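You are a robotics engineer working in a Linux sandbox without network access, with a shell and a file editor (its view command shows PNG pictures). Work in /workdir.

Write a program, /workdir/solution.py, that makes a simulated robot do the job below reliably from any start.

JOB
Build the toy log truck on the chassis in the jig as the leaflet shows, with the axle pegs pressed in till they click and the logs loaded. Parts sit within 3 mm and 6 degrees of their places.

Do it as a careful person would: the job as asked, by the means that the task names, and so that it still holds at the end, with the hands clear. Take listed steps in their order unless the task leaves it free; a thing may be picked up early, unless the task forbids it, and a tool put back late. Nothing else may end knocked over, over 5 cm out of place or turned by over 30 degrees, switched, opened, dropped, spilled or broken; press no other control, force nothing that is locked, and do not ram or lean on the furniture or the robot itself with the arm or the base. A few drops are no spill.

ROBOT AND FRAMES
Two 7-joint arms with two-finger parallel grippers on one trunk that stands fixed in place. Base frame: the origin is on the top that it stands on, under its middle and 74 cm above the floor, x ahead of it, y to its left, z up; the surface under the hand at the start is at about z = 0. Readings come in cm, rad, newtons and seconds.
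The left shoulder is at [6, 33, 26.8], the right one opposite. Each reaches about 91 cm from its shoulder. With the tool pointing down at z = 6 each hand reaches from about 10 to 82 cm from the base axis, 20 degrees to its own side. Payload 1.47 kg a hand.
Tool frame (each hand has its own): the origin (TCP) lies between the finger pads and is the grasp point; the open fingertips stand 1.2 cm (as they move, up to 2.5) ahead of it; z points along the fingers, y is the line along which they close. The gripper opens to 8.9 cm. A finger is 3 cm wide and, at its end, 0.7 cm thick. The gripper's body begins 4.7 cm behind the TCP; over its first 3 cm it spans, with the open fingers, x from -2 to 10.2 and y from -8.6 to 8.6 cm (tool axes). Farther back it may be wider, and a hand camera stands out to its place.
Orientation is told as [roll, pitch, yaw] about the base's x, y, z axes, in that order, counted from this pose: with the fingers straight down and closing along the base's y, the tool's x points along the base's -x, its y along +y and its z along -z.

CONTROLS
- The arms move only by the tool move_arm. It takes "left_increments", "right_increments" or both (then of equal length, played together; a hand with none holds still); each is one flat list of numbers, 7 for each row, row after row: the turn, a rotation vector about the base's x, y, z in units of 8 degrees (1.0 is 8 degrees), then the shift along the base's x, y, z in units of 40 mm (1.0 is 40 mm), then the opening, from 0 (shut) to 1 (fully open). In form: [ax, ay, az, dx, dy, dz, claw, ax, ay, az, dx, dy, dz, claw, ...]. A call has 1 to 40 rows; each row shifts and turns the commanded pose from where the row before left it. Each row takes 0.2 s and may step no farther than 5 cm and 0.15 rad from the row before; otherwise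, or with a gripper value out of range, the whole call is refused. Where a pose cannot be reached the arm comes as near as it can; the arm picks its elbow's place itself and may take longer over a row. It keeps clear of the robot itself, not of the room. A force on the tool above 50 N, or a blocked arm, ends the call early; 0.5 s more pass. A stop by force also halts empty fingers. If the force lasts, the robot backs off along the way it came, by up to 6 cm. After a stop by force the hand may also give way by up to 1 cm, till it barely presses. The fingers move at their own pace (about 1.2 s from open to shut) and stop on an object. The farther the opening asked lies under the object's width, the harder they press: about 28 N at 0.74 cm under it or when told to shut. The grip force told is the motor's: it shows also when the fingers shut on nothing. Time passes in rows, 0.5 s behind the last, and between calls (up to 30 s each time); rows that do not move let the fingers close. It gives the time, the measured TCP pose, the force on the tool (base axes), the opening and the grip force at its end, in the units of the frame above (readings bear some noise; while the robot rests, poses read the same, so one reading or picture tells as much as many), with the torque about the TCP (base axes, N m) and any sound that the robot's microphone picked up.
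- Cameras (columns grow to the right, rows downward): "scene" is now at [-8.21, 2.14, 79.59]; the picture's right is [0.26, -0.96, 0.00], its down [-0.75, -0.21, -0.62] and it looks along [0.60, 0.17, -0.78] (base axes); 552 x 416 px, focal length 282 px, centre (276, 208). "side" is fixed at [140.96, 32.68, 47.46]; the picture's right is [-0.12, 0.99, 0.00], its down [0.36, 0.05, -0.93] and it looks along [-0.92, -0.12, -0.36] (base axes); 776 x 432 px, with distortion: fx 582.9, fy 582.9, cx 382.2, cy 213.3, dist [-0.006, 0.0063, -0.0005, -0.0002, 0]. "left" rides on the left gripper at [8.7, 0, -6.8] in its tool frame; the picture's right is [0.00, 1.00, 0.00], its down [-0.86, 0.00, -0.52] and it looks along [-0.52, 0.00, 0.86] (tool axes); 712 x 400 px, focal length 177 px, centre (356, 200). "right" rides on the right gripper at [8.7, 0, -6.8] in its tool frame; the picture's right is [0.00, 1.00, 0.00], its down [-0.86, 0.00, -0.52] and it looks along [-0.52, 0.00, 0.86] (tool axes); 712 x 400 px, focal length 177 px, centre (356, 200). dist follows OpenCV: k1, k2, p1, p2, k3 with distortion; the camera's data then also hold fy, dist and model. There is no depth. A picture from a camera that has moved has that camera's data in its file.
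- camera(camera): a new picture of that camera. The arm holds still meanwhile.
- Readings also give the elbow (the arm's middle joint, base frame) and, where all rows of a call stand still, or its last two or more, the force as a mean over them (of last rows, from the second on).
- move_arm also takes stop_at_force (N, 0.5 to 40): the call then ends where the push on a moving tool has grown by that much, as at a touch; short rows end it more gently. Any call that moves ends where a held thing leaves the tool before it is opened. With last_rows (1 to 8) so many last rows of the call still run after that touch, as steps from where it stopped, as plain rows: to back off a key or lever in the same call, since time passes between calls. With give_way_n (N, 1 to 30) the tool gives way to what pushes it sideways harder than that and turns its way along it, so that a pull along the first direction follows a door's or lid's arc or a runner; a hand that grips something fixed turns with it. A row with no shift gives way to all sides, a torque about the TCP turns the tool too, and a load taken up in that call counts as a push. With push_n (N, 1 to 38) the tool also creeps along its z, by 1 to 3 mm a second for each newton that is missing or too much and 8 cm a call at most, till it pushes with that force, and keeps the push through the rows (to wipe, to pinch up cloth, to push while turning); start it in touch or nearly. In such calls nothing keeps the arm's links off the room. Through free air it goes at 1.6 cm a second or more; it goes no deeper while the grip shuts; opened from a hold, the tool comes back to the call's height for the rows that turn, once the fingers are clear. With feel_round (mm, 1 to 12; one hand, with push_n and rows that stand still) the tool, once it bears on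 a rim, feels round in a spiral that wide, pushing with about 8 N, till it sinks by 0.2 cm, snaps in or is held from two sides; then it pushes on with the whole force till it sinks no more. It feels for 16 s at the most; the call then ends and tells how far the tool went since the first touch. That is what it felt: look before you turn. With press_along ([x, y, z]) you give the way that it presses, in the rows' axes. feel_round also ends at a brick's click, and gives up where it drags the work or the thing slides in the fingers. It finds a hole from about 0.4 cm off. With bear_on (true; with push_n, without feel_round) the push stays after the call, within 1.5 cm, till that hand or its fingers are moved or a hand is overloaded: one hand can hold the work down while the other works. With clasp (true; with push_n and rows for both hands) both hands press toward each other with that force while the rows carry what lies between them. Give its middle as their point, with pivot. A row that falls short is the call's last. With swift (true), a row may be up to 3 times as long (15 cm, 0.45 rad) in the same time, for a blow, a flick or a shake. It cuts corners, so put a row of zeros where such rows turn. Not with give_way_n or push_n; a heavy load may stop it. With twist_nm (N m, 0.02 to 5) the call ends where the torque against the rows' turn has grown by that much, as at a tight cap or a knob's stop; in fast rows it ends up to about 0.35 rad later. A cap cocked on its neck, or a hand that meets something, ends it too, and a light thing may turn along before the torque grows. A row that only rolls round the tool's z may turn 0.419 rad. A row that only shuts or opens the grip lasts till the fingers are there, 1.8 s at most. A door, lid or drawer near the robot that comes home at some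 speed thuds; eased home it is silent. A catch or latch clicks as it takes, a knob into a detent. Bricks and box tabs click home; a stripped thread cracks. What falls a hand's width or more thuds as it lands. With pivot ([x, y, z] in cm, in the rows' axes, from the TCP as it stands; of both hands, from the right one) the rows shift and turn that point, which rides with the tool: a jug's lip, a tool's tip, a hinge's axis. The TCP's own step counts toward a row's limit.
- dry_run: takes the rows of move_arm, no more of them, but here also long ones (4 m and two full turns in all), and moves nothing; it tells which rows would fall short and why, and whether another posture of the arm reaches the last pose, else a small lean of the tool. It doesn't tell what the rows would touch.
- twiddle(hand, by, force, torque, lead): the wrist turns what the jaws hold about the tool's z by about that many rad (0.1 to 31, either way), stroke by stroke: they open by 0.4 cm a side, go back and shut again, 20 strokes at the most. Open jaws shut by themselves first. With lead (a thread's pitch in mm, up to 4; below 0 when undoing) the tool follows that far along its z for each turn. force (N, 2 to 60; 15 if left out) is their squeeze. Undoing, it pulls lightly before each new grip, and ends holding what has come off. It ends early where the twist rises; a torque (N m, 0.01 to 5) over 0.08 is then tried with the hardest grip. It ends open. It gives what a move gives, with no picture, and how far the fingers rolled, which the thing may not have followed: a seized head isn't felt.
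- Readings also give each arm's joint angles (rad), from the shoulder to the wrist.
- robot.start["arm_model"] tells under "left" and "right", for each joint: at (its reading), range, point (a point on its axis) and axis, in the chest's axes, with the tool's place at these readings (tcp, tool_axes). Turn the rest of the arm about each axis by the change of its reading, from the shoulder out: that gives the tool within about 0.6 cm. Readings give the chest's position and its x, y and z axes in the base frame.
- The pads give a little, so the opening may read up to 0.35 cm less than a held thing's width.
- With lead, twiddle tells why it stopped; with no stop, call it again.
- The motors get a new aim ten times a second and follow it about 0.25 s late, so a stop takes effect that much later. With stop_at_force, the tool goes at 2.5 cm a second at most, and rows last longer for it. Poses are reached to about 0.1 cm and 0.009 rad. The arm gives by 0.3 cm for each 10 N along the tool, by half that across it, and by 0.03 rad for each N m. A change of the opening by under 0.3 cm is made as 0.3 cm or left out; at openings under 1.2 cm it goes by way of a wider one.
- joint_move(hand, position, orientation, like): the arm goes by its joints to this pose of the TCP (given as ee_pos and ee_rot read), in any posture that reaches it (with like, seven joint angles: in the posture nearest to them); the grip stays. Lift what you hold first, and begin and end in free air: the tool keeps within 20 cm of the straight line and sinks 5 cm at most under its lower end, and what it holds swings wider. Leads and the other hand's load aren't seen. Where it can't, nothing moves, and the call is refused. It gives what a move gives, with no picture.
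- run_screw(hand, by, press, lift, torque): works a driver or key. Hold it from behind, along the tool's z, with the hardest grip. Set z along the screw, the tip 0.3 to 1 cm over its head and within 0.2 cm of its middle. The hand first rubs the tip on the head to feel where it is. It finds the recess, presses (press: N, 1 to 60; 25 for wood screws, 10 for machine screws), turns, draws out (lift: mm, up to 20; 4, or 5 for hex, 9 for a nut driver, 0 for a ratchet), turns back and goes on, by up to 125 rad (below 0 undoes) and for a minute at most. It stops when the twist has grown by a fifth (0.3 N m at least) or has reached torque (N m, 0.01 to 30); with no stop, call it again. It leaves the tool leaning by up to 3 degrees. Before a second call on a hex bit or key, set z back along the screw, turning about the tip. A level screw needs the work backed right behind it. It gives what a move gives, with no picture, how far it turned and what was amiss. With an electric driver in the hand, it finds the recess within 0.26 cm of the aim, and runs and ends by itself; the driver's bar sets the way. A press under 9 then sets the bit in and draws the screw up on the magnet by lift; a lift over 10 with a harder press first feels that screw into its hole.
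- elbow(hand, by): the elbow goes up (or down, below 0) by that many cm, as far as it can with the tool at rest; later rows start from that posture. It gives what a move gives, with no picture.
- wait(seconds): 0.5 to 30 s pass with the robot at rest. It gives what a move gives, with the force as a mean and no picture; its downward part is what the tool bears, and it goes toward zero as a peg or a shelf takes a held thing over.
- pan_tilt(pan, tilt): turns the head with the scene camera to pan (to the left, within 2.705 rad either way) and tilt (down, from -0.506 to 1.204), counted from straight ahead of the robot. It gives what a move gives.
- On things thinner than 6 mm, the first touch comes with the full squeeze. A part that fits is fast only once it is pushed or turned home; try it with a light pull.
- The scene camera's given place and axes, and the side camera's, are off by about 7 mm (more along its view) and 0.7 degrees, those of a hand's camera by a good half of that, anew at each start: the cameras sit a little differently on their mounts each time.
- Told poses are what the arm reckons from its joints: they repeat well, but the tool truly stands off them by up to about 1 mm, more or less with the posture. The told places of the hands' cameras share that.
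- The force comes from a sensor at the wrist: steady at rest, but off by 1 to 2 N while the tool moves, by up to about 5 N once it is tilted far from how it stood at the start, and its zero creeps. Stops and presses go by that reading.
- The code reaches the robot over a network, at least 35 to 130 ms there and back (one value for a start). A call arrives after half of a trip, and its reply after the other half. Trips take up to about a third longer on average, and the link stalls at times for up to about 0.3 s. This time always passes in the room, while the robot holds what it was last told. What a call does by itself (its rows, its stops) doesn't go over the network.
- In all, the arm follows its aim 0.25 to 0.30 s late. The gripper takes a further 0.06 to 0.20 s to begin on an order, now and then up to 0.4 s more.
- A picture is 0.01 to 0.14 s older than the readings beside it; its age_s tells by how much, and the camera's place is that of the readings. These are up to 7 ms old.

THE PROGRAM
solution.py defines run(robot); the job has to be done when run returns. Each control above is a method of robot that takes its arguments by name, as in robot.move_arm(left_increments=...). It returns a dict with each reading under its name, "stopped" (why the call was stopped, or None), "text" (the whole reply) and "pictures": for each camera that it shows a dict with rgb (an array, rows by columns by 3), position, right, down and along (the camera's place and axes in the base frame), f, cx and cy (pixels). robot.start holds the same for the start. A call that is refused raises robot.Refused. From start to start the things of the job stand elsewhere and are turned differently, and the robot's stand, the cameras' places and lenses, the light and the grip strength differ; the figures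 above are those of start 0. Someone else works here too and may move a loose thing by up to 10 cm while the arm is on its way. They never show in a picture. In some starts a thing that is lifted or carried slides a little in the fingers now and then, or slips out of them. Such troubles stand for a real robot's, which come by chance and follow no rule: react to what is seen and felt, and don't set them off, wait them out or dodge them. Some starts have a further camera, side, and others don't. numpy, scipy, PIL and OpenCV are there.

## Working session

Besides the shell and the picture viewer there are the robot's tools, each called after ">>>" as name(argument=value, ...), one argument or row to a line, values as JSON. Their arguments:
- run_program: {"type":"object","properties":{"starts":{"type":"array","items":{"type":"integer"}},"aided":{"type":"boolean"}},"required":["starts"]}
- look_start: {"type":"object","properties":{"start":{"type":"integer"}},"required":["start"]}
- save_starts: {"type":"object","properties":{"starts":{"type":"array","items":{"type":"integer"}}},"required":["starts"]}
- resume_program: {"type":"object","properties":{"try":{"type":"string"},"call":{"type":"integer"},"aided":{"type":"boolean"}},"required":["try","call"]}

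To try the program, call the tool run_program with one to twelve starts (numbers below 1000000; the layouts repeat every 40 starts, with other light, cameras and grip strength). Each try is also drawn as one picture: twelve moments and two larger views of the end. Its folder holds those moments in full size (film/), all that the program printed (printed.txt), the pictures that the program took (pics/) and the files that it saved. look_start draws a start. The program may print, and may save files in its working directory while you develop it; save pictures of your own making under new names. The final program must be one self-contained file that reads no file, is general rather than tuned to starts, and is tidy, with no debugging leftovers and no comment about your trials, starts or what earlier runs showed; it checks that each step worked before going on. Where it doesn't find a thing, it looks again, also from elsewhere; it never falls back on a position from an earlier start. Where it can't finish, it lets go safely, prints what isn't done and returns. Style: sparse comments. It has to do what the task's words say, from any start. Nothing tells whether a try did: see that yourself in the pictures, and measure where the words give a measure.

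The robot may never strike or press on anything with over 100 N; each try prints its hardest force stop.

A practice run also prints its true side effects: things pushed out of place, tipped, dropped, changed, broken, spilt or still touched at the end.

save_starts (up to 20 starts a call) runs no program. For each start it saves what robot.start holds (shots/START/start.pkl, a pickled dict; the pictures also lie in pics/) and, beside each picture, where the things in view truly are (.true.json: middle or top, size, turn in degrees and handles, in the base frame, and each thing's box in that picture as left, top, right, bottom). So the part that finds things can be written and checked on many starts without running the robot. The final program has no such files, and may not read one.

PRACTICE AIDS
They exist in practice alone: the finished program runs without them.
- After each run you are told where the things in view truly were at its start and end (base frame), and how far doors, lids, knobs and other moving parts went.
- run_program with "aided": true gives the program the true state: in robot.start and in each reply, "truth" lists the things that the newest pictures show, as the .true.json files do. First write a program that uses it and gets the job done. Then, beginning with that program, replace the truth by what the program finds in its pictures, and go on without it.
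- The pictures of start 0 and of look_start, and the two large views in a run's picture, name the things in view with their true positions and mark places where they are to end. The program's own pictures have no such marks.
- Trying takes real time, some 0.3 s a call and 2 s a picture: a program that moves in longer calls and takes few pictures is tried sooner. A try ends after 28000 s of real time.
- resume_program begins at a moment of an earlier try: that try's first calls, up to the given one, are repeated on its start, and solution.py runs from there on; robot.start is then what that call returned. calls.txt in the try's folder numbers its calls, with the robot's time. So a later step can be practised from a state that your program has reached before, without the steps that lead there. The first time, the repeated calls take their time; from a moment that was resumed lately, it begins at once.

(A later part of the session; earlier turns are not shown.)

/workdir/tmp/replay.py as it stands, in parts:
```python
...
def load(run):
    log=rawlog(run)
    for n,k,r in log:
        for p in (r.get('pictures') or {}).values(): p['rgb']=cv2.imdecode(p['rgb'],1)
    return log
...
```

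```bash
cd /workdir && cat dev/b_model.py dev/e_arm.py
```

```text
# ---------------------------------------------------------------- shapes of the kit

PAINT = {'table': (165, 168, 178), 'floor': (118, 102, 78), 'board': (78, 102, 130), 'jig': (112, 140, 168),
         'chassis': (205, 138, 100), 'hole': (28, 18, 14), 'wheel': (92, 66, 54),
         'peg': (222, 210, 188), 'stake': (182, 76, 56), 'log': (186, 160, 128),
         'cab': (208, 190, 160), 'paper': (245, 245, 242), 'finger': (30, 30, 32), 'hand': (190, 190, 195)}
PAINTS = list(PAINT)


def box(paint, xs, ys, zs):
    low, high = np.sort([xs, ys, zs], axis=1).T
    return [(False, pose((low + high) / 2), (high - low) / 2, PAINTS.index(paint))]


def turned(paint, outline, at=np.eye(4)):
    """A turned part along z; the outline is a list of (height, radius)."""
    return [(True, at @ pose(Z * (z0 + z1) / 2), np.array([r0, r1, (z1 - z0) / 2]), PAINTS.index(paint))
            for (z0, r0), (z1, r1) in zip(outline, outline[1:]) if z1 > z0]


def spot(paint, radius, place, facing):
    return turned(paint, [(-0.01, radius), (0.01, radius)], along(place, facing))


def along(place, axis):
    axis = unit(axis)
    return pose(place, turn_onto(Z, axis) if axis[2] > -0.999 else about(X, 180))


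def placed(shape, T):
    return [(round_, T @ own, size, paint) for round_, own, size, paint in shape]


def cradle(x, y):
    shape = []
    for s in SIDES:
        shape += box('jig', (x + s * 1.4, x + s * 2.15), (y - 0.7, y + 0.7), (BOARD, 1.82))
        shape += box('jig', (x - 1.2, x + 1.2), (y + s * 0.75, y + s * 1.2), (BOARD, 1.87))
    return shape


def chassis():
    shape = box('chassis', (-10.5, 10.5), (-3.8, 3.8), (3.0, DECK))
    shape += box('chassis', (-10.0, 0.0), (-0.14, 0.14), (DECK, DECK + 0.68))
    for x in (4.2, 8.2):
        shape += turned('peg', [(DECK, 0.33), (6.38, 0.33), (6.55, 0.18)], pose((x, 0, 0)))
    for x, s in itertools.product((-9, -1), SIDES):
        shape += spot('hole', 0.395, (x, 3 * s, DECK), Z)
    return shape


def landmarks():
    shape = chassis() + box('board', (-19.5, 14.47), (-34.97, 34.97), (0, BOARD))
    return shape + box('jig', (-7.0, 1.5), (-32.48, -23.98), (BOARD, 2.7))


def fittings():
    shape = []
    for s in SIDES:
        shape += box('jig', (-3.2, 3.2), (3.82 * s, 4.36 * s), (BOARD, 3.55))
        shape += box('jig', (10.52 * s, 11.4 * s), (-2.0, 2.0), (BOARD, 3.55))
        for x in (6.5, 11.5):
            shape += box('jig', (x - 0.85, x + 0.85), (15.8 * s, 18.6 * s), (BOARD, 3.18))
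            shape += box('jig', (x - 0.3, x + 0.3), (19.25 * s, 19.85 * s), (BOARD, 2.48))
        for (x, y), end in itertools.product(LOG_BEDS, SIDES):
            shape += box('jig', (x + 4.0 * end, x + 5.0 * end), (y + 0.85 * s, y + 1.25 * s), (BOARD, 1.78))
        for x, y in ((AXLES[0], 4.6), (AXLES[1], 4.6), (-8, 18), (0, 18)):
            shape += cradle(x, y * s)
    return shape


def cab_shape():
    shape = box('cab', (-3.9, 3.9), (-2.5, 2.5), (0, 2.6)) + box('cab', (-3.9, 0.3), (-2.5, 2.5), (2.6, 5.8))
    for s in SIDES:
        shape += spot('hole', 1.09, (-1.8, 2.5 * s, 4.0), Y) + spot('stake', 0.52, (3.9, 1.4 * s, 1.5), X)
    return shape


# The jig's frame: origin on the bench under the chassis's middle, x toward the cab's end.
BOARD, DECK, AXLE, BENCH_EDGE = 1.4, 5.2, 3.9, 21.4
SIDES, AXLES, LOG_BEDS = (-1, 1), (-6.2, 6.6), ((-6.95, 25.4), (-6.95, 30.9), (7.52, 28.4))
LANDMARKS, FITTINGS = landmarks(), fittings()
JIG = LANDMARKS + FITTINGS

# Round parts have their axis along z; a peg's and a stake's origin is at its shoulder.
SHAPES = {
    'wheel': turned('wheel', [(-0.7, 2.29), (-0.5, 2.49), (0.5, 2.49), (0.7, 2.29)])
    + spot('hole', 0.37, 0.7 * Z, Z) + spot('hole', 0.37, -0.7 * Z, Z),
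    'peg': turned('peg', [(-3.4, 0.18), (-3.23, 0.335), (0, 0.335), (0, 0.73), (0.87, 0.73), (1.1, 0.5)]),
    'stake': turned('stake', [(-1.1, 0.18), (-0.93, 0.335), (0, 0.335), (0, 0.59), (4.03, 0.59), (4.3, 0.4)]),
    'log': turned('log', [(-5.7, 0.97), (-5.57, 1.09), (5.57, 1.09), (5.7, 0.97)]),
    'cab': cab_shape()}
BULK = {'wheel': 0.8, 'peg': 0.4, 'stake': 0.45, 'log': 0.8, 'cab': 1.5}
PLAY = {'wheel': 0.3, 'peg': 0.3, 'stake': 0.3, 'log': 0.5, 'cab': 0.3}
HOLDERS = {
    'wheel': [along((x, 18 * s, AXLE), s * Y) for s in SIDES for x in (-8, 0)],
    'peg': [along((x, 19 * s, 3.21), s * Y) for s in SIDES for x in (6.5, 11.5)],
    'stake': [pose((x, y, 2.7)) for y in (-25.5, -31) for x in (0, -5.5)],
    'log': [along((x, y, 2.5), X) for x, y in LOG_BEDS]}
STEPS = ([('wheel', along((AXLES[axle], 4.6 * s, AXLE), s * Y)) for axle, s in ((1, -1), (1, 1), (0, 1), (0, -1))]
         + [('peg', along((x, 5.35 * s, AXLE), s * Y)) for s in SIDES for x in AXLES]
         + [('cab', pose((6.2, 0, DECK)))]
         + [('stake', pose((x, 3 * s, DECK))) for s in SIDES[::-1] for x in (-1, -9)]
         + [('log', along((-5, y, z), X)) for y, z in ((-1.27, 6.3), (1.27, 6.3), (0, 8.1))])


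def near(kind, a, b, distance, degrees):
    """Whether two poses of a part agree so closely, apart from turns that don't show."""
    tilt = np.degrees(norm(offset(a, b)[3:])) if kind == 'cab' else angle(a[:3, 2], b[:3, 2])
    if kind in ('wheel', 'log'):
        tilt = min(tilt, 180 - tilt)
    return norm((a - b)[:3, 3]) < distance and tilt < degrees


def in_holder(kind, T):
    return any(near(kind, T, holder, 0.4, 5) for holder in HOLDERS.get(kind, []))


def finger_reach(width):
    """How far the fingertips stand ahead of the TCP at this opening."""
    return np.sqrt(5.5 ** 2 - (width / 2 - 0.9) ** 2) - 3.0


def gripper(width):
    tip = finger_reach(width)
    shape = box('hand', (-2.0, 2.0), (-4.5, 4.5), (-7.7, -4.7))
    for s in SIDES:
        for wide, inner, outer, back, front in ((1.5, 0, 0.7, 4.2, 0), (1.5, 0.7, 1.3, 4.2, 2.0),
                                                (1.7, 0.3, 2.0, 5.5, 3.7), (1.7, 1.0, 3.4, 7.0, 5.2),
                                                (1.7, 2.0, 4.2, 10.5, 6.6)):
            shape += box('finger', (-wide, wide), s * (width / 2 + np.array([inner, outer])),
                         (tip - back, tip - front))
    return shape


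WRIST = (box('hand', (-3.8, 3.8), (-5.2, 5.2), (-15, -7.7)) + box('hand', (-4.5, 4.5), (-4.5, 4.5), (-29, -15))
         + box('hand', (6.0, 10.2), (-2.3, 2.3), (-10, -5.2)))



# ---------------------------------------------------------------- the arm

DOWN = np.diag([-1.0, 1.0, -1.0])
FULL_WIDTH = 8.88


class Arm:
    """One arm. Its poses are given in `frame`, which is the jig's once that is known."""

    def __init__(self, robot, hand):
        start, model = robot.start, robot.start['arm_model'][hand]
        joints = np.array(model['point'])
        wrist = np.array(model['tool_axes']) @ (model['tcp'] - joints[5])
        self.robot, self.hand, self.frame = robot, hand, np.eye(4)
        self.shoulder = start['chest position'] + joints[1] @ np.array(start['chest axes'])
        self.side = np.sign(self.shoulder[1])
        self.upper, self.fore = norm(joints[3] - joints[1]), norm(joints[5] - joints[3])
        self.kink = np.radians(angle(model['axis'][4], joints[3] - joints[5]))
        self.crank, self.length = norm(wrist[:2]), wrist[2]
        self.longest, self.dead_ends, self.bumps = 0.985, [], []
        self.read(start)
        self.aim, self.opening = self.told, FULL_WIDTH
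        self.camera = inv(self.told) @ View(start['pictures'][hand]).eye

    def read(self, reply):
        def own(name):
            return reply[f'{self.hand}_{name}']
        self.told = pose(own('ee_pos'), Rotation.from_euler('xyz', own('ee_rot')).as_matrix() @ DOWN)
        self.force = np.array(own('force')) @ self.frame[:3, :3]
        self.width, self.squeeze, self.joints = own('width'), own('grasp_force'), own('joint angles')
        self.clicked = any(sound in str(reply.get('heard')) for sound in ('snap', 'click'))
        fell_short = any('out of reach' in name for name in reply)
        if fell_short and self.strain(self.pose)[0] > 0.96:
            self.longest = min(self.longest, self.strain(self.pose)[0] - 0.005)
        elif fell_short:
            self.dead_ends.append(self.pose)
        self.stopped = reply['stopped'] or fell_short
        if self.stopped:
            self.aim = self.told

    @property
    def pose(self):
        return inv(self.frame) @ self.told

    @property
    def target(self):
        return inv(self.frame) @ self.aim

    def from_shoulder(self, place):
        return place - apply(inv(self.frame), self.shoulder)

    def posture(self, place, axis):
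        """With the elbow up: the arm's stretch, the wrist's bend, and the tool's x when the wrist isn't twisted."""
        to = self.from_shoulder(place - self.length * axis)
        level = unit(to * (1, 1, 0))
        reach = norm(to - self.crank * square_to(axis, to), axis=-1)
        ahead = unit(to - self.crank * square_to(axis, level))
        up = square_to(ahead, Z)
        cosine = (self.fore ** 2 + reach ** 2 - self.upper ** 2) / (2 * self.fore * reach)
        dip = self.kink + np.arccos(np.clip(cosine, -1, 1))
        forearm = ahead * np.cos(dip)[..., None] - up * np.sin(dip)[..., None]
        bend = np.arctan2(-dot(axis, up), dot(axis, ahead)) - dip + 0.3 * np.abs(dot(axis, np.cross(up, ahead)))
        return reach / (self.upper + self.fore), bend, square_to(axis, forearm + 0.25 * level)

    def strain(self, T):
        stretch, bend, straight = self.posture(T[..., :3, 3], T[..., :3, 2])
        return stretch, bend, np.arctan2(-dot(straight, T[..., :3, 1]), dot(straight, T[..., :3, 0]))

    def cramped(self, T):
        """Whether the hand or the wrist is so near the shoulder, or behind it, that the arm may meet itself."""
        ends = np.array([self.from_shoulder(T[..., :3, 3] - back * T[..., :3, 2]) for back in (0, self.length)])
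        return ((norm(ends[..., :2], axis=-1) < 22) | (ends @ self.frame[0, :3] < 0)).any(0)

    def within_reach(self, T):
        """The pose, drawn toward the shoulder as far as is needed to leave the arm some slack."""
        inward = -0.5 * unit(self.from_shoulder(T[:3, 3]) * (1, 1, 0))
        for _ in range(30):
            if self.strain(T)[0] < self.longest - 0.012:
                break
            T = shifted(T, inward)
        return T

    def raised(self, T, height):
        return self.within_reach(shifted(T, Z * max(height - T[2, 3], 0)))

    def crooked(self, by):
        """Whether the upper arm has rolled by so much, or the wrist has turned over."""
        return abs(self.joints[2]) > by or abs(self.joints[4]) > 2 or self.joints[5] < 0

    def between(self, a, b):
        """Poses from a to b along which the wrist keeps off its end stops."""
        first, last = self.strain(a)[2], self.strain(b)[2]
        turn = abs(last - first) + np.radians(angle(a[:3, 2], b[:3, 2]))
        count = int(max(norm(b[:3, 3] - a[:3, 3]) / 3.8, turn / 0.13)) + 1
        path = []
        for s in np.arange(1, count + 1) / count:
            place, axis = a[:3, 3] + s * (b - a)[:3, 3], unit(a[:3, 2] + s * (b - a)[:3, 2])
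            x = rot(axis * (first + s * (last - first))) @ self.posture(place, axis)[2]
            path.append(pose(place, np.column_stack([x, np.cross(axis, x), axis])))
        return path

    def rows(self, path, pace):
        rows, here = [], self.aim
        for T in path:
            step = offset(self.frame @ T, here)
            if rows and norm(step) < 1e-3:
                continue
            count = int(max(norm(step[:3]) / pace, norm(step[3:]) / min(0.145, pace / 8))) + 1
            rows += [[*step[3:] / count / np.radians(8), *step[:3] / count / 4, self.opening / FULL_WIDTH]] * count
            here = self.frame @ T
        return np.array(rows), here

    def play(self, rows, **options):
        for first in range(0, len(rows), 40):
            increments = {f'{self.hand}_increments': np.ravel(rows[first:first + 40]).tolist()}
            self.read(self.robot.move_arm(**increments, **options))
            if self.stopped:
                return False
        return True

    def move(self, path, pace=4.0, touch=None):
        """Follows the poses; tells whether it got to the end without a stop."""
        rows, self.aim = self.rows(path, pace)
        return self.play(rows, **({'stop_at_force': touch} if touch else {}))

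    def grip(self, opening):
        self.opening = float(np.clip(opening, 0, FULL_WIDTH))
        self.play(np.array([[0, 0, 0, 0, 0, 0, self.opening / FULL_WIDTH]]))

    def settle(self, T, within, turns=2):
        """Moves the aim till the measured place is that of T, within so much along each axis."""
        for _ in range(turns):
            error = offset(T, self.pose)[:3]
            if (np.abs(error) < within).all():
                break
            self.move([shifted(self.target, np.clip(0.8 * error, -0.3, 0.3))])

    def park(self):
        """Goes up and out to its own side."""
        up = self.raised(self.target, 38)
        place = apply(inv(self.frame), [*self.shoulder[:2] + (26, 14 * self.side), 40])
        self.move([up, pose(place, up[:3, :3])])

    def swing(self, T, wrist=None):
        """Goes by the joints to a pose, with the elbow up and the last three joints near `wrist`."""
        aim = self.frame @ T
        x, y, _ = aim[:3, 3] - self.length * aim[:3, 2] - self.shoulder
        turn = Rotation.from_matrix(aim[:3, :3] @ DOWN).as_euler('xyz')
        like = np.r_[-self.side * np.arctan2(y, x), 0, 0, 1.5, wrist or (0, 1.5, -self.side * self.strain(T)[2])]
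        reply = self.robot.joint_move(hand=self.hand, position=aim[:3, 3].tolist(), orientation=turn.tolist(),
                                      like=like.tolist())
        self.aim = aim
        self.read(reply)
```

```bash
cd /workdir && cat > tmp/m288.py <<'E'
import glob, json, cv2, numpy as np, sys
run='/workdir/runs/050_start288'
calls=[l.split() for l in open(run+'/calls.txt')]
cams=[c for c in calls if c[3]=='camera']
pics=[p for p in sorted(glob.glob(run+'/pics/*_left.png')) if not p.split('/')[-1].startswith('000')]
R=np.array([[1,-1,0],[1,1,0],[0,0,2**.5]])/2**.5
ims=[]
want=[int(a) for a in sys.argv[1:]]
for c,p in zip(cams,pics):
    d=json.load(open(p.replace('.png','.json')));q=(np.array(d['position'])-(54.05,21.5,0))@R
    if not want and 100<int(c[0])<300:
        print(c[0],c[1],p[-12:-9],q.round(1),(np.array(d['along'])@R).round(2))
    if int(c[0]) in want:
        im=cv2.imread(p)
        P=R@np.array([-6.2,-6,3.9])+(54.05,21.5,0)-np.array(d['position'])
        u=d['cx']+d['f']*P@d['right']/(P@d['along']);v=d['cy']+d['f']*P@d['down']/(P@d['along'])
        im=cv2.getRectSubPix(im,(130,130),(float(u),float(v)));im=cv2.resize(im,None,fx=3,fy=3,interpolation=cv2.INTER_CUBIC)
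        cv2.putText(im,f'{c[0]}',(5,20),0,.7,(0,255,255),2);ims.append(im)
if ims:
    while len(ims)%3: ims.append(ims[0]*0)
    cv2.imwrite('/workdir/tmp/m288.png',np.vstack([np.hstack(ims[i:i+3]) for i in range(0,len(ims),3)]))
E
python3 tmp/m288.py; python3 tmp/m288.py 120 126 136 149 170 188 199 212 231
```

```text
106 155.9 126 [ -8.3 -14.   14.2] [ 0.23  0.48 -0.84]
109 159.3 129 [ -8.4 -14.2  14.8] [ 0.23  0.42 -0.88]
117 166.6 138 [ -9.7 -13.6  17.7] [ 0.23  0.45 -0.87]
120 170.9 142 [  6.7 -26.8  18.2] [-0.    0.28 -0.96]
126 180.2 149 [ -6.1 -19.   14.4] [-0.01  0.28 -0.96]
136 190.7 160 [ -6.1 -14.7  19.8] [ 0.    0.26 -0.97]
149 211.2 175 [ 2.2 -1.  36.9] [-0.01  0.12 -0.99]
152 217.8 178 [ 7.8 -1.2 26.9] [-0.11  0.03 -0.99]
155 223.2 182 [  3.5 -13.6  19.8] [-0.12  0.68 -0.72]
160 232.2 187 [-4.3 -0.2 23. ] [ 0.5   0.13 -0.86]
162 236.2 190 [  0.1 -15.1  28.7] [-0.   -0.07 -1.  ]
165 242.4 193 [10.1  0.7 19.5] [-0.34  0.39 -0.86]
168 245.0 196 [ 2.7  9.3 19.4] [-0.13  0.15 -0.98]
170 247.2 198 [14.5 12.5 19.5] [-0.34  0.39 -0.86]
173 251.6 202 [ -4.1 -10.7  19.5] [-0.2   0.48 -0.86]
175 253.8 204 [-4.7  5.4 25.3] [-0.07  0.18 -0.98]
178 256.7 207 [ 4.6 -6.7 19.4] [-0.2   0.48 -0.86]
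180 264.8 210 [ -4.  -11.1  19.4] [-0.2   0.48 -0.86]
182 267.0 212 [-4.6  5.2 25.4] [-0.08  0.18 -0.98]
185 270.0 215 [ 4.6 -7.1 19.4] [-0.2   0.48 -0.85]
188 276.2 218 [ -6.  -18.   15.5] [-0.    0.67 -0.74]
199 287.9 230 [ -6.1 -16.4  18.4] [-0.    0.52 -0.85]
212 308.0 244 [ 2.2 -1.  37.3] [-0.01  0.12 -0.99]
215 314.5 248 [ 7.8 -1.1 27.2] [-0.12  0.03 -0.99]
218 319.8 251 [  3.8 -13.6  20.3] [-0.13  0.68 -0.73]
220 324.0 253 [-4.4 -0.2 23.2] [ 0.51  0.14 -0.85]
222 328.1 255 [  0.  -15.2  29.1] [-0.01 -0.06 -1.  ]
225 334.0 259 [  5.7 -25.6  19.2] [-0.19  0.49 -0.85]
228 337.0 262 [ -4.6 -21.4  19.1] [-0.08  0.19 -0.98]
230 339.0 264 [ -3.9 -29.5  19.3] [-0.19  0.49 -0.85]
232 341.9 266 [ -3.9 -10.9  19.4] [-0.2   0.48 -0.85]
234 344.1 268 [-4.6  5.2 25.2] [-0.08  0.18 -0.98]
237 347.0 271 [ 4.6 -6.8 19.3] [-0.2   0.48 -0.85]
239 356.1 274 [ -4.  -11.   19.4] [-0.2   0.48 -0.85]
241 358.3 276 [-4.7  5.1 25.3] [-0.08  0.18 -0.98]
244 361.1 279 [ 4.6 -7.  19.3] [-0.2   0.48 -0.85]
247 368.5 282 [ -2.2 -19.6  19.2] [-0.08  0.19 -0.98]
250 371.5 285 [  4.7 -29.   19.1] [-0.08  0.19 -0.98]
252 373.5 287 [ -3.9 -29.5  19.3] [-0.19  0.49 -0.85]
255 382.8 291 [ -1.8 -19.6  19.3] [-0.08  0.18 -0.98]
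258 386.0 294 [  4.9 -29.1  19.2] [-0.08  0.19 -0.98]
260 388.0 296 [ -3.7 -29.5  19.4] [-0.19  0.48 -0.85]
263 394.0 299 [ -6.1 -17.4  15.7] [-0.    0.62 -0.78]
274 406.7 311 [ -6.1 -16.3  18. ] [-0.    0.53 -0.85]
287 426.6 325 [ 2.2 -0.9 37.3] [-0.    0.11 -0.99]
290 433.0 328 [ 7.9 -1.1 27.2] [-0.12  0.03 -0.99]
293 438.3 331 [  3.8 -13.6  20.3] [-0.13  0.68 -0.73]
298 446.7 336 [-4.3 -0.  23.4] [ 0.5   0.13 -0.86]
```

View /workdir/tmp/m288.png

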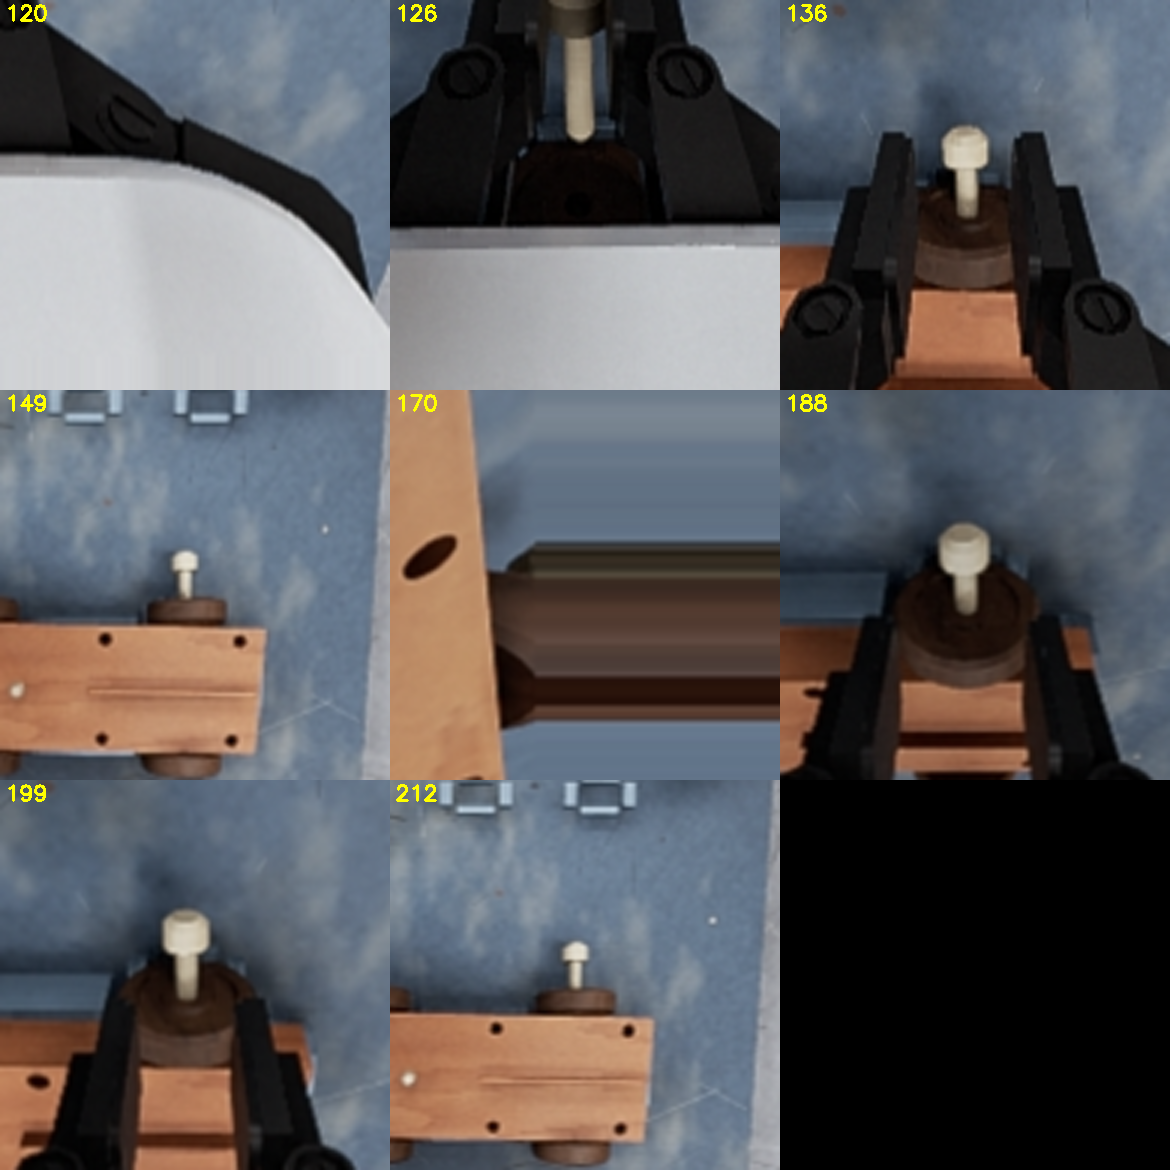

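```bash
cd /workdir && cat mk.sh dev/z_debug.py; cat tmp/calls.py; sed -n 1,80p dev/z_pegs.py; sed -n 255,268p dev/h_job.py; grep -n "peg" dev/f_plan.py
```

```text
#!/bin/sh
cd /workdir; cat dev/[a-h]_*.py dev/${1:-z_debug}.py > solution.py; python3 -c "import ast;ast.parse(open('/workdir/solution.py').read())"


import pickle, time, traceback, os
np.set_printoptions(precision=2, suppress=True, linewidth=200)
class Logger:
    def __init__(s, robot):
        s.robot=robot; s.start=robot.start; s.Refused=robot.Refused; s.n=-1;s.f=open('log.pkl','wb');s.add(('start',{},s.pack(robot.start))); s.truth=robot.start.get('truth'); s.t=0
        s.out=open('notes.txt','w')
    def pack(s,r):
        r=dict(r)
        if r.get('pictures'): r['pictures']={k:{**v,'rgb':cv2.imencode('.png',np.array(v['rgb']))[1]} for k,v in r['pictures'].items()}
        return r
    def say(s,*a): print(f'[{s.n} {s.t:.0f}s]',*a,file=s.out,flush=True)
    def __getattr__(s,name):
        def call(**k):
            try: r=getattr(s.robot,name)(**k)
            except s.Refused as e:
                s.add((name,k,{'refused':str(e)})); s.say('REFUSED',name,e); raise
            s.add((name,k,s.pack(r))); s.t=r.get('t',s.t)
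            if r.get('truth'): s.truth=r['truth']
            if name!='camera':
                extra=[l for l in r['text'].split('\n') if l and not l.startswith(('left_','right_','chest','head pan','t:','left joints','stopped in row'))]
                extra=[l for l in extra if not l.startswith(('stops so far','right joints'))]
                if extra: s.say('TEXT',name,*extra)
                if r.get('stopped') and 'as much as was asked' not in r['stopped']: s.say('STOP',r['stopped'])
            return r
        return call
    def add(s,e): s.n+=1;pickle.dump(e,s.f);s.f.flush()
class Debug(Job):
    def note(s,tag,part,T,ref,value,view):
        r=s.robot;a=s.arm
        if T is None: return r.say(tag,f'{value:.2f}')
        d=offset(T,ref)
        if r.truth and part and view is not None:
            m=apply(T,skin(part.kind)[2]);own=[(apply(inv(s.jig),t['centre'])-m,t['tilt'],t['yaw']) for t in r.truth if part.kind in t['name'].replace('log truck','') and 'centre' in t]
            if own: e,tilt,yaw=min(own,key=lambda o:norm(o[0]));tag+=f' <{e[0]:.2f} {e[1]:.2f} {e[2]:.2f} t{tilt:.0f} y{yaw-45:.0f}>'
        r.say(tag,part.kind if part else '-',d[:3],np.degrees(d[3:]).round(1),f'{value:.2f}',*(['F',a.force.round(1),'w',a.width] if view is None else ['jig',offset(inv(s.jig)@a.frame,np.eye(4))[:3],f'{view.support:.2f}']))
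    def take(s,part,plan):
        start,grip,width=part.pose,plan.approach,plan.width;T=start@grip;st,bd,tw=s.arm.strain(T);pt=apply(inv(grip),plan.pinch)
        s.robot.say('TAKE',part.kind,start[:3,3],f'px {pt[0]:.2f} depth {finger_reach(width)-pt[2]:.2f} head {np.degrees(np.arctan2(T[1,0],T[0,0])):.0f} lean {np.degrees(np.arcsin(T[2,0])):.0f} roll {np.degrees(np.arcsin(T[2,1])):.0f} st {st:.2f} bend {bd:.2f} tw {np.degrees(tw):.0f} cost {plan.cost:.1f} w {width} room {plan.room}')
        super().take(part,plan)
    def calibrate(s,views):
        ok=super().calibrate(views)
        s.robot.say('JIG',s.jig[:3,3].round(2).tolist(),np.degrees(rotvec(s.jig)),'cam',s.arm.camera[:3,3],np.array([v.support for v in views]))
        return ok
    def overview(s):
        v=super().overview();s.robot.say('OVERVIEW',np.array([x.support for x in v]));return v
def run(robot):
    r=Logger(robot); t0=time.time()
    try:
        job=Debug(r)
        job.stand.note=lambda tag,p,T,ref,v,view:r.say(tag,T[:3,3],np.degrees(rotvec(T)),f'{v:.2f}')
        job.build()
        job.finish()
        r.say('END',job.missing(),job.jig[:3,3].round(2).tolist(),np.degrees(rotvec(job.jig)))
    except Exception: r.say(traceback.format_exc());print(traceback.format_exc()[-200:])
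    finally:
        import resource;r.say('real',round(time.time()-t0),'MB',resource.getrusage(0).ru_maxrss//1000)
"""python3 tmp/calls.py RUN A B: readings of some calls, in the jig's frame"""
exec(open('/workdir/tmp/replay.py').read())
import re
np.set_printoptions(precision=2,suppress=True,linewidth=200)
def jig_of(run):
    l=[l for l in open(f'/workdir/runs/{run}/notes.txt') if 'JIG' in l][0];p=eval(re.search(r'JIG (\[.*?\])',l)[1]);return pose(p,about(Z,45))
def told(r): return pose(r['left_ee_pos'],Rotation.from_euler('xyz',r['left_ee_rot']).as_matrix()@DOWN)
if __name__=='__main__' and len(sys.argv)>3:
    run=sys.argv[1];log=rawlog(run);J=jig_of(run)
    for a,b in zip(sys.argv[2::2],sys.argv[3::2]):
      for i in range(int(a),int(b)+1):
        n,k,r=log[i]
        if 'left_ee_pos' not in r: print(i,n);continue
        T=inv(J)@told(r);rows=np.reshape(k.get('left_increments',[]),(-1,7))
        print(i,n[:4],len(rows),T[:3,3],'z',T[:3,2],'F',(np.array(r['left_force'])@J[:3,:3]).round(1),'M',np.array(r['left_wrist_torque'])@J[:3,:3],'w',r['left_width'],r['left_grasp_force'],'ask',rows[-1:,6]*8.88,(r['stopped'] or '')[:30],r.get('heard') or '')
def show(run,calls,mark,half=45,s=4):
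    "crops of the hand pictures of some calls round a place (jig frame)"
    import re
    log=rawlog(run);J=jig_of(run);l=[l for l in open(f'/workdir/runs/{run}/notes.txt') if 'JIG' in l][0];cam=NOM.copy();cam[:3,3]=[float(x) for x in re.search(r'cam \[(.*?)\]',l)[1].split()];ims=[];T=None
    for i,(n,k,r) in enumerate(log):
        if 'left_ee_pos' in r and n!='camera': T=told(r)
        if i in calls and n=='camera':
            p=r['pictures']['left'];p={**p,'rgb':cv2.imdecode(p['rgb'],1)};v=View(p);v.eye=inv(J)@T@cam;c=v.project(np.array(mark,float))[0].round().astype(int)
            c=np.clip(c,half,v.size-half);ims.append(draw(v,[],(*(c-half),*(c+half)),s,1))
    sheet(ims,len(ims))


import pickle, time, traceback, os
np.set_printoptions(precision=2, suppress=True, linewidth=200)
class Logger:
    def __init__(s, robot):
        s.robot=robot; s.start=robot.start; s.Refused=robot.Refused; s.n=-1;s.f=open('log.pkl','wb');s.add(('start',{},s.pack(robot.start))); s.truth=robot.start.get('truth'); s.t=0
        s.out=open('notes.txt','w')
    def pack(s,r):
        r=dict(r)
        if r.get('pictures'): r['pictures']={k:{**v,'rgb':cv2.imencode('.png',np.array(v['rgb']))[1]} for k,v in r['pictures'].items()}
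        return r
    def say(s,*a): print(f'[{s.n} {s.t:.0f}s]',*a,file=s.out,flush=True)
    def __getattr__(s,name):
        def call(**k):
            try: r=getattr(s.robot,name)(**k)
            except s.Refused as e:
                s.add((name,k,{'refused':str(e)})); s.say('REFUSED',name,e); raise
            s.add((name,k,s.pack(r))); s.t=r.get('t',s.t)
            if r.get('truth'): s.truth=r['truth']
            if name!='camera':
                extra=[l for l in r['text'].split('\n') if l and not l.startswith(('left_','right_','chest','head pan','t:','left joints','stopped in row'))]
                extra=[l for l in extra if not l.startswith(('stops so far','right joints'))]
                if extra: s.say('TEXT',name,*extra)
                if r.get('stopped') and 'as much as was asked' not in r['stopped']: s.say('STOP',r['stopped'])
            return r
        return call
    def add(s,e): s.n+=1;pickle.dump(e,s.f);s.f.flush()
class Debug(Job):
    def note(s,tag,part,T,ref,value,view):
        r=s.robot;a=s.arm
        if T is None: return r.say(tag,f'{value:.2f}')
        d=offset(T,ref)
        if r.truth and part and view is not None:
            m=apply(T,skin(part.kind)[2]);own=[(apply(inv(s.jig),t['centre'])-m,t['tilt'],t['yaw']) for t in r.truth if part.kind in t['name'].replace('log truck','') and 'centre' in t]
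            if own: e,tilt,yaw=min(own,key=lambda o:norm(o[0]));tag+=f' <{e[0]:.2f} {e[1]:.2f} {e[2]:.2f} t{tilt:.0f} y{yaw-45:.0f}>'
        r.say(tag,part.kind if part else '-',d[:3],np.degrees(d[3:]).round(1),f'{value:.2f}',*(['F',a.force.round(1),'w',a.width] if view is None else ['jig',offset(inv(s.jig)@a.frame,np.eye(4))[:3],f'{view.support:.2f}']))
    def take(s,part,plan):
        start,grip,width=part.pose,plan.approach,plan.width;T=start@grip;st,bd,tw=s.arm.strain(T);pt=apply(inv(grip),plan.pinch)
        s.robot.say('TAKE',part.kind,start[:3,3],f'px {pt[0]:.2f} depth {finger_reach(width)-pt[2]:.2f} head {np.degrees(np.arctan2(T[1,0],T[0,0])):.0f} lean {np.degrees(np.arcsin(T[2,0])):.0f} roll {np.degrees(np.arcsin(T[2,1])):.0f} st {st:.2f} bend {bd:.2f} tw {np.degrees(tw):.0f} cost {plan.cost:.1f} w {width} room {plan.room}')
        super().take(part,plan)
    def calibrate(s,views):
        ok=super().calibrate(views)
        s.robot.say('JIG',s.jig[:3,3].round(2).tolist(),np.degrees(rotvec(s.jig)),'cam',s.arm.camera[:3,3],np.array([v.support for v in views]))
        return ok
    def overview(s):
        v=super().overview();s.robot.say('OVERVIEW',np.array([x.support for x in v]));return v
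_aims=aims; ERR=[]
def aims(kind,goal):
    a=_aims(kind,goal)
    if kind!='peg' or not ERR: return a
    e=ERR.pop(0);SAY[0]('AIMERR',e);return [x+(e[0],0,e[1]) for x in a]
SAY=[]
class Pegs(Debug):
    def missing(s): return [m for m in super().missing() if m<8]
def run(robot):
    k=int(abs(robot.start['left_ee_pos'][0])*100)%3
    ERR.extend([[(0,.2),(.15,.1),(0,.25),(-.15,.1)],[(.12,.22),(0,-.25),(-.1,.17),(0,-.2)],[(0,.15),(-.2,0),(0,.18),(.2,0)]][k])
    r=Logger(robot); t0=time.time()
    try:
        job=Pegs(r);SAY.append(r.say)
        job.stand.note=lambda tag,p,T,ref,v,view:r.say(tag,T[:3,3],np.degrees(rotvec(T)),f'{v:.2f}')
        job.build()
        job.finish()
        r.say('END',job.missing(),job.jig[:3,3].round(2).tolist(),np.degrees(rotvec(job.jig)))
    except Exception: r.say(traceback.format_exc());print(traceback.format_exc()[-200:])
    finally:
        import resource;r.say('real',round(time.time()-t0),'MB',resource.getrusage(0).ru_maxrss//1000)
        if rise and left > 0.25:
            # The wheel may have come up too, and must not fall back from there.
            self.go([shifted(arm.pose, -0.7 * rise * Z)], 0.2)
        self.let_go(arm.pose @ self.held)

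    def let_go(self, T):
        arm = self.arm
        self.go([shifted(arm.target, np.clip((arm.pose - arm.target)[:3, 3], -0.5, 0.5) * (norm(arm.force) > 2.5))])
        arm.grip(max(self.width, arm.width) + ROOM_TO_LEAVE)
        self.load.pose, self.load = T, None
        self.go([shifted(arm.target, s * way_out(arm.target)) for s in (1, 5)])

    def push_home(self, tool, out):
        """Pushes against a peg's head, easing off where it binds, and tells whether it clicked."""
7:           'peg': [((0, 0, 0.45), Y, 1.46, 0), ((0, 0, -1.7), Y, 0.67, 5), ((0, 0, -1.15), Z, 4.5, 7)],
```

```bash
cd /workdir && (cat dev/z_debug.py; echo "ATTEMPTS=1"; echo "Debug.missing=lambda s:[m for m in Job.missing(s) if m<5]") > dev/z_first.py && ./mk.sh z_first
```

```text
(no output)
```

>>> run_program(
  starts=[288],
  aided=true,
)

```text
start 288: the program ran to its end; ended at 224 s after 146 calls; force stops 0; side effects: none; picture: runs/051_start288/film.png
truly, at the start (base frame, cm): log truck cab middle [63.0, -7.6, 4.3], turned 74.0 degrees; walnut truck wheel middle [66.8, 8.8, 3.9], turned 45.0 degrees; walnut truck wheel middle [41.3, 34.2, 3.9], turned 45.0 degrees; walnut truck wheel middle [61.1, 3.1, 3.9], turned 45.0 degrees; walnut truck wheel middle [35.7, 28.6, 3.9], turned 45.0 degrees; red stake middle [72.1, 3.5, 4.3], turned 135.0 degrees; red stake middle [68.2, -0.4, 4.3], turned 135.0 degrees; red stake middle [76.0, -0.4, 4.3], turned 135.0 degrees; red stake middle [72.1, -4.3, 4.3], turned 135.0 degrees; oak toy log middle [31.2, 34.6, 2.5], turned 135.0 degrees; oak toy log middle [27.3, 38.5, 2.5], turned 135.0 degrees; oak toy log middle [39.3, 47.0, 2.5], turned 135.0 degrees; headed axle peg middle [74.9, 17.0,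 3.2], turned -136.0 degrees; headed axle peg middle [49.6, 42.3, 3.2], turned -135.0 degrees; headed axle peg middle [71.3, 13.5, 3.2], turned -136.0 degrees; headed axle peg middle [46.1, 38.8, 3.2], turned -135.0 degrees
truly, at the end (base frame, cm): log truck cab middle [63.0, -7.6, 4.3], turned 74.0 degrees; walnut truck wheel middle [62.0, 22.9, 3.9], turned -135.0 degrees; walnut truck wheel middle [55.5, 29.4, 3.9], turned -135.0 degrees; walnut truck wheel middle [52.9, 14.0, 3.9], turned 42.0 degrees; walnut truck wheel middle [46.4, 20.4, 3.9], turned 45.0 degrees; red stake middle [72.1, 3.5, 4.3], turned 135.0 degrees; red stake middle [68.2, -0.4, 4.3], turned 135.0 degrees; red stake middle [76.0, -0.4, 4.3], turned 135.0 degrees; red stake middle [72.1, -4.3, 4.3], turned 135.0 degrees; oak toy log middle [31.2, 34.6, 2.5], turned 135.0 degrees; oak toy log middle [27.3, 38.5, 2.5], turned 135.0 degrees; oak toy log middle [39.3, 47.0, 2.5], turned 135.0 degrees; headed axle peg middle [74.8, 17.0, 3.2], turned -133.0 degrees; headed axle peg middle [49.6, 42.4, 3.2], turned -134.0 degrees; headed axle peg middle [52.6, 14.3, 3.9], turned -136.0 degrees; headed axle peg middle [46.1, 38.8, 3.2], turned -134.0 degrees
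The truck is built.
```

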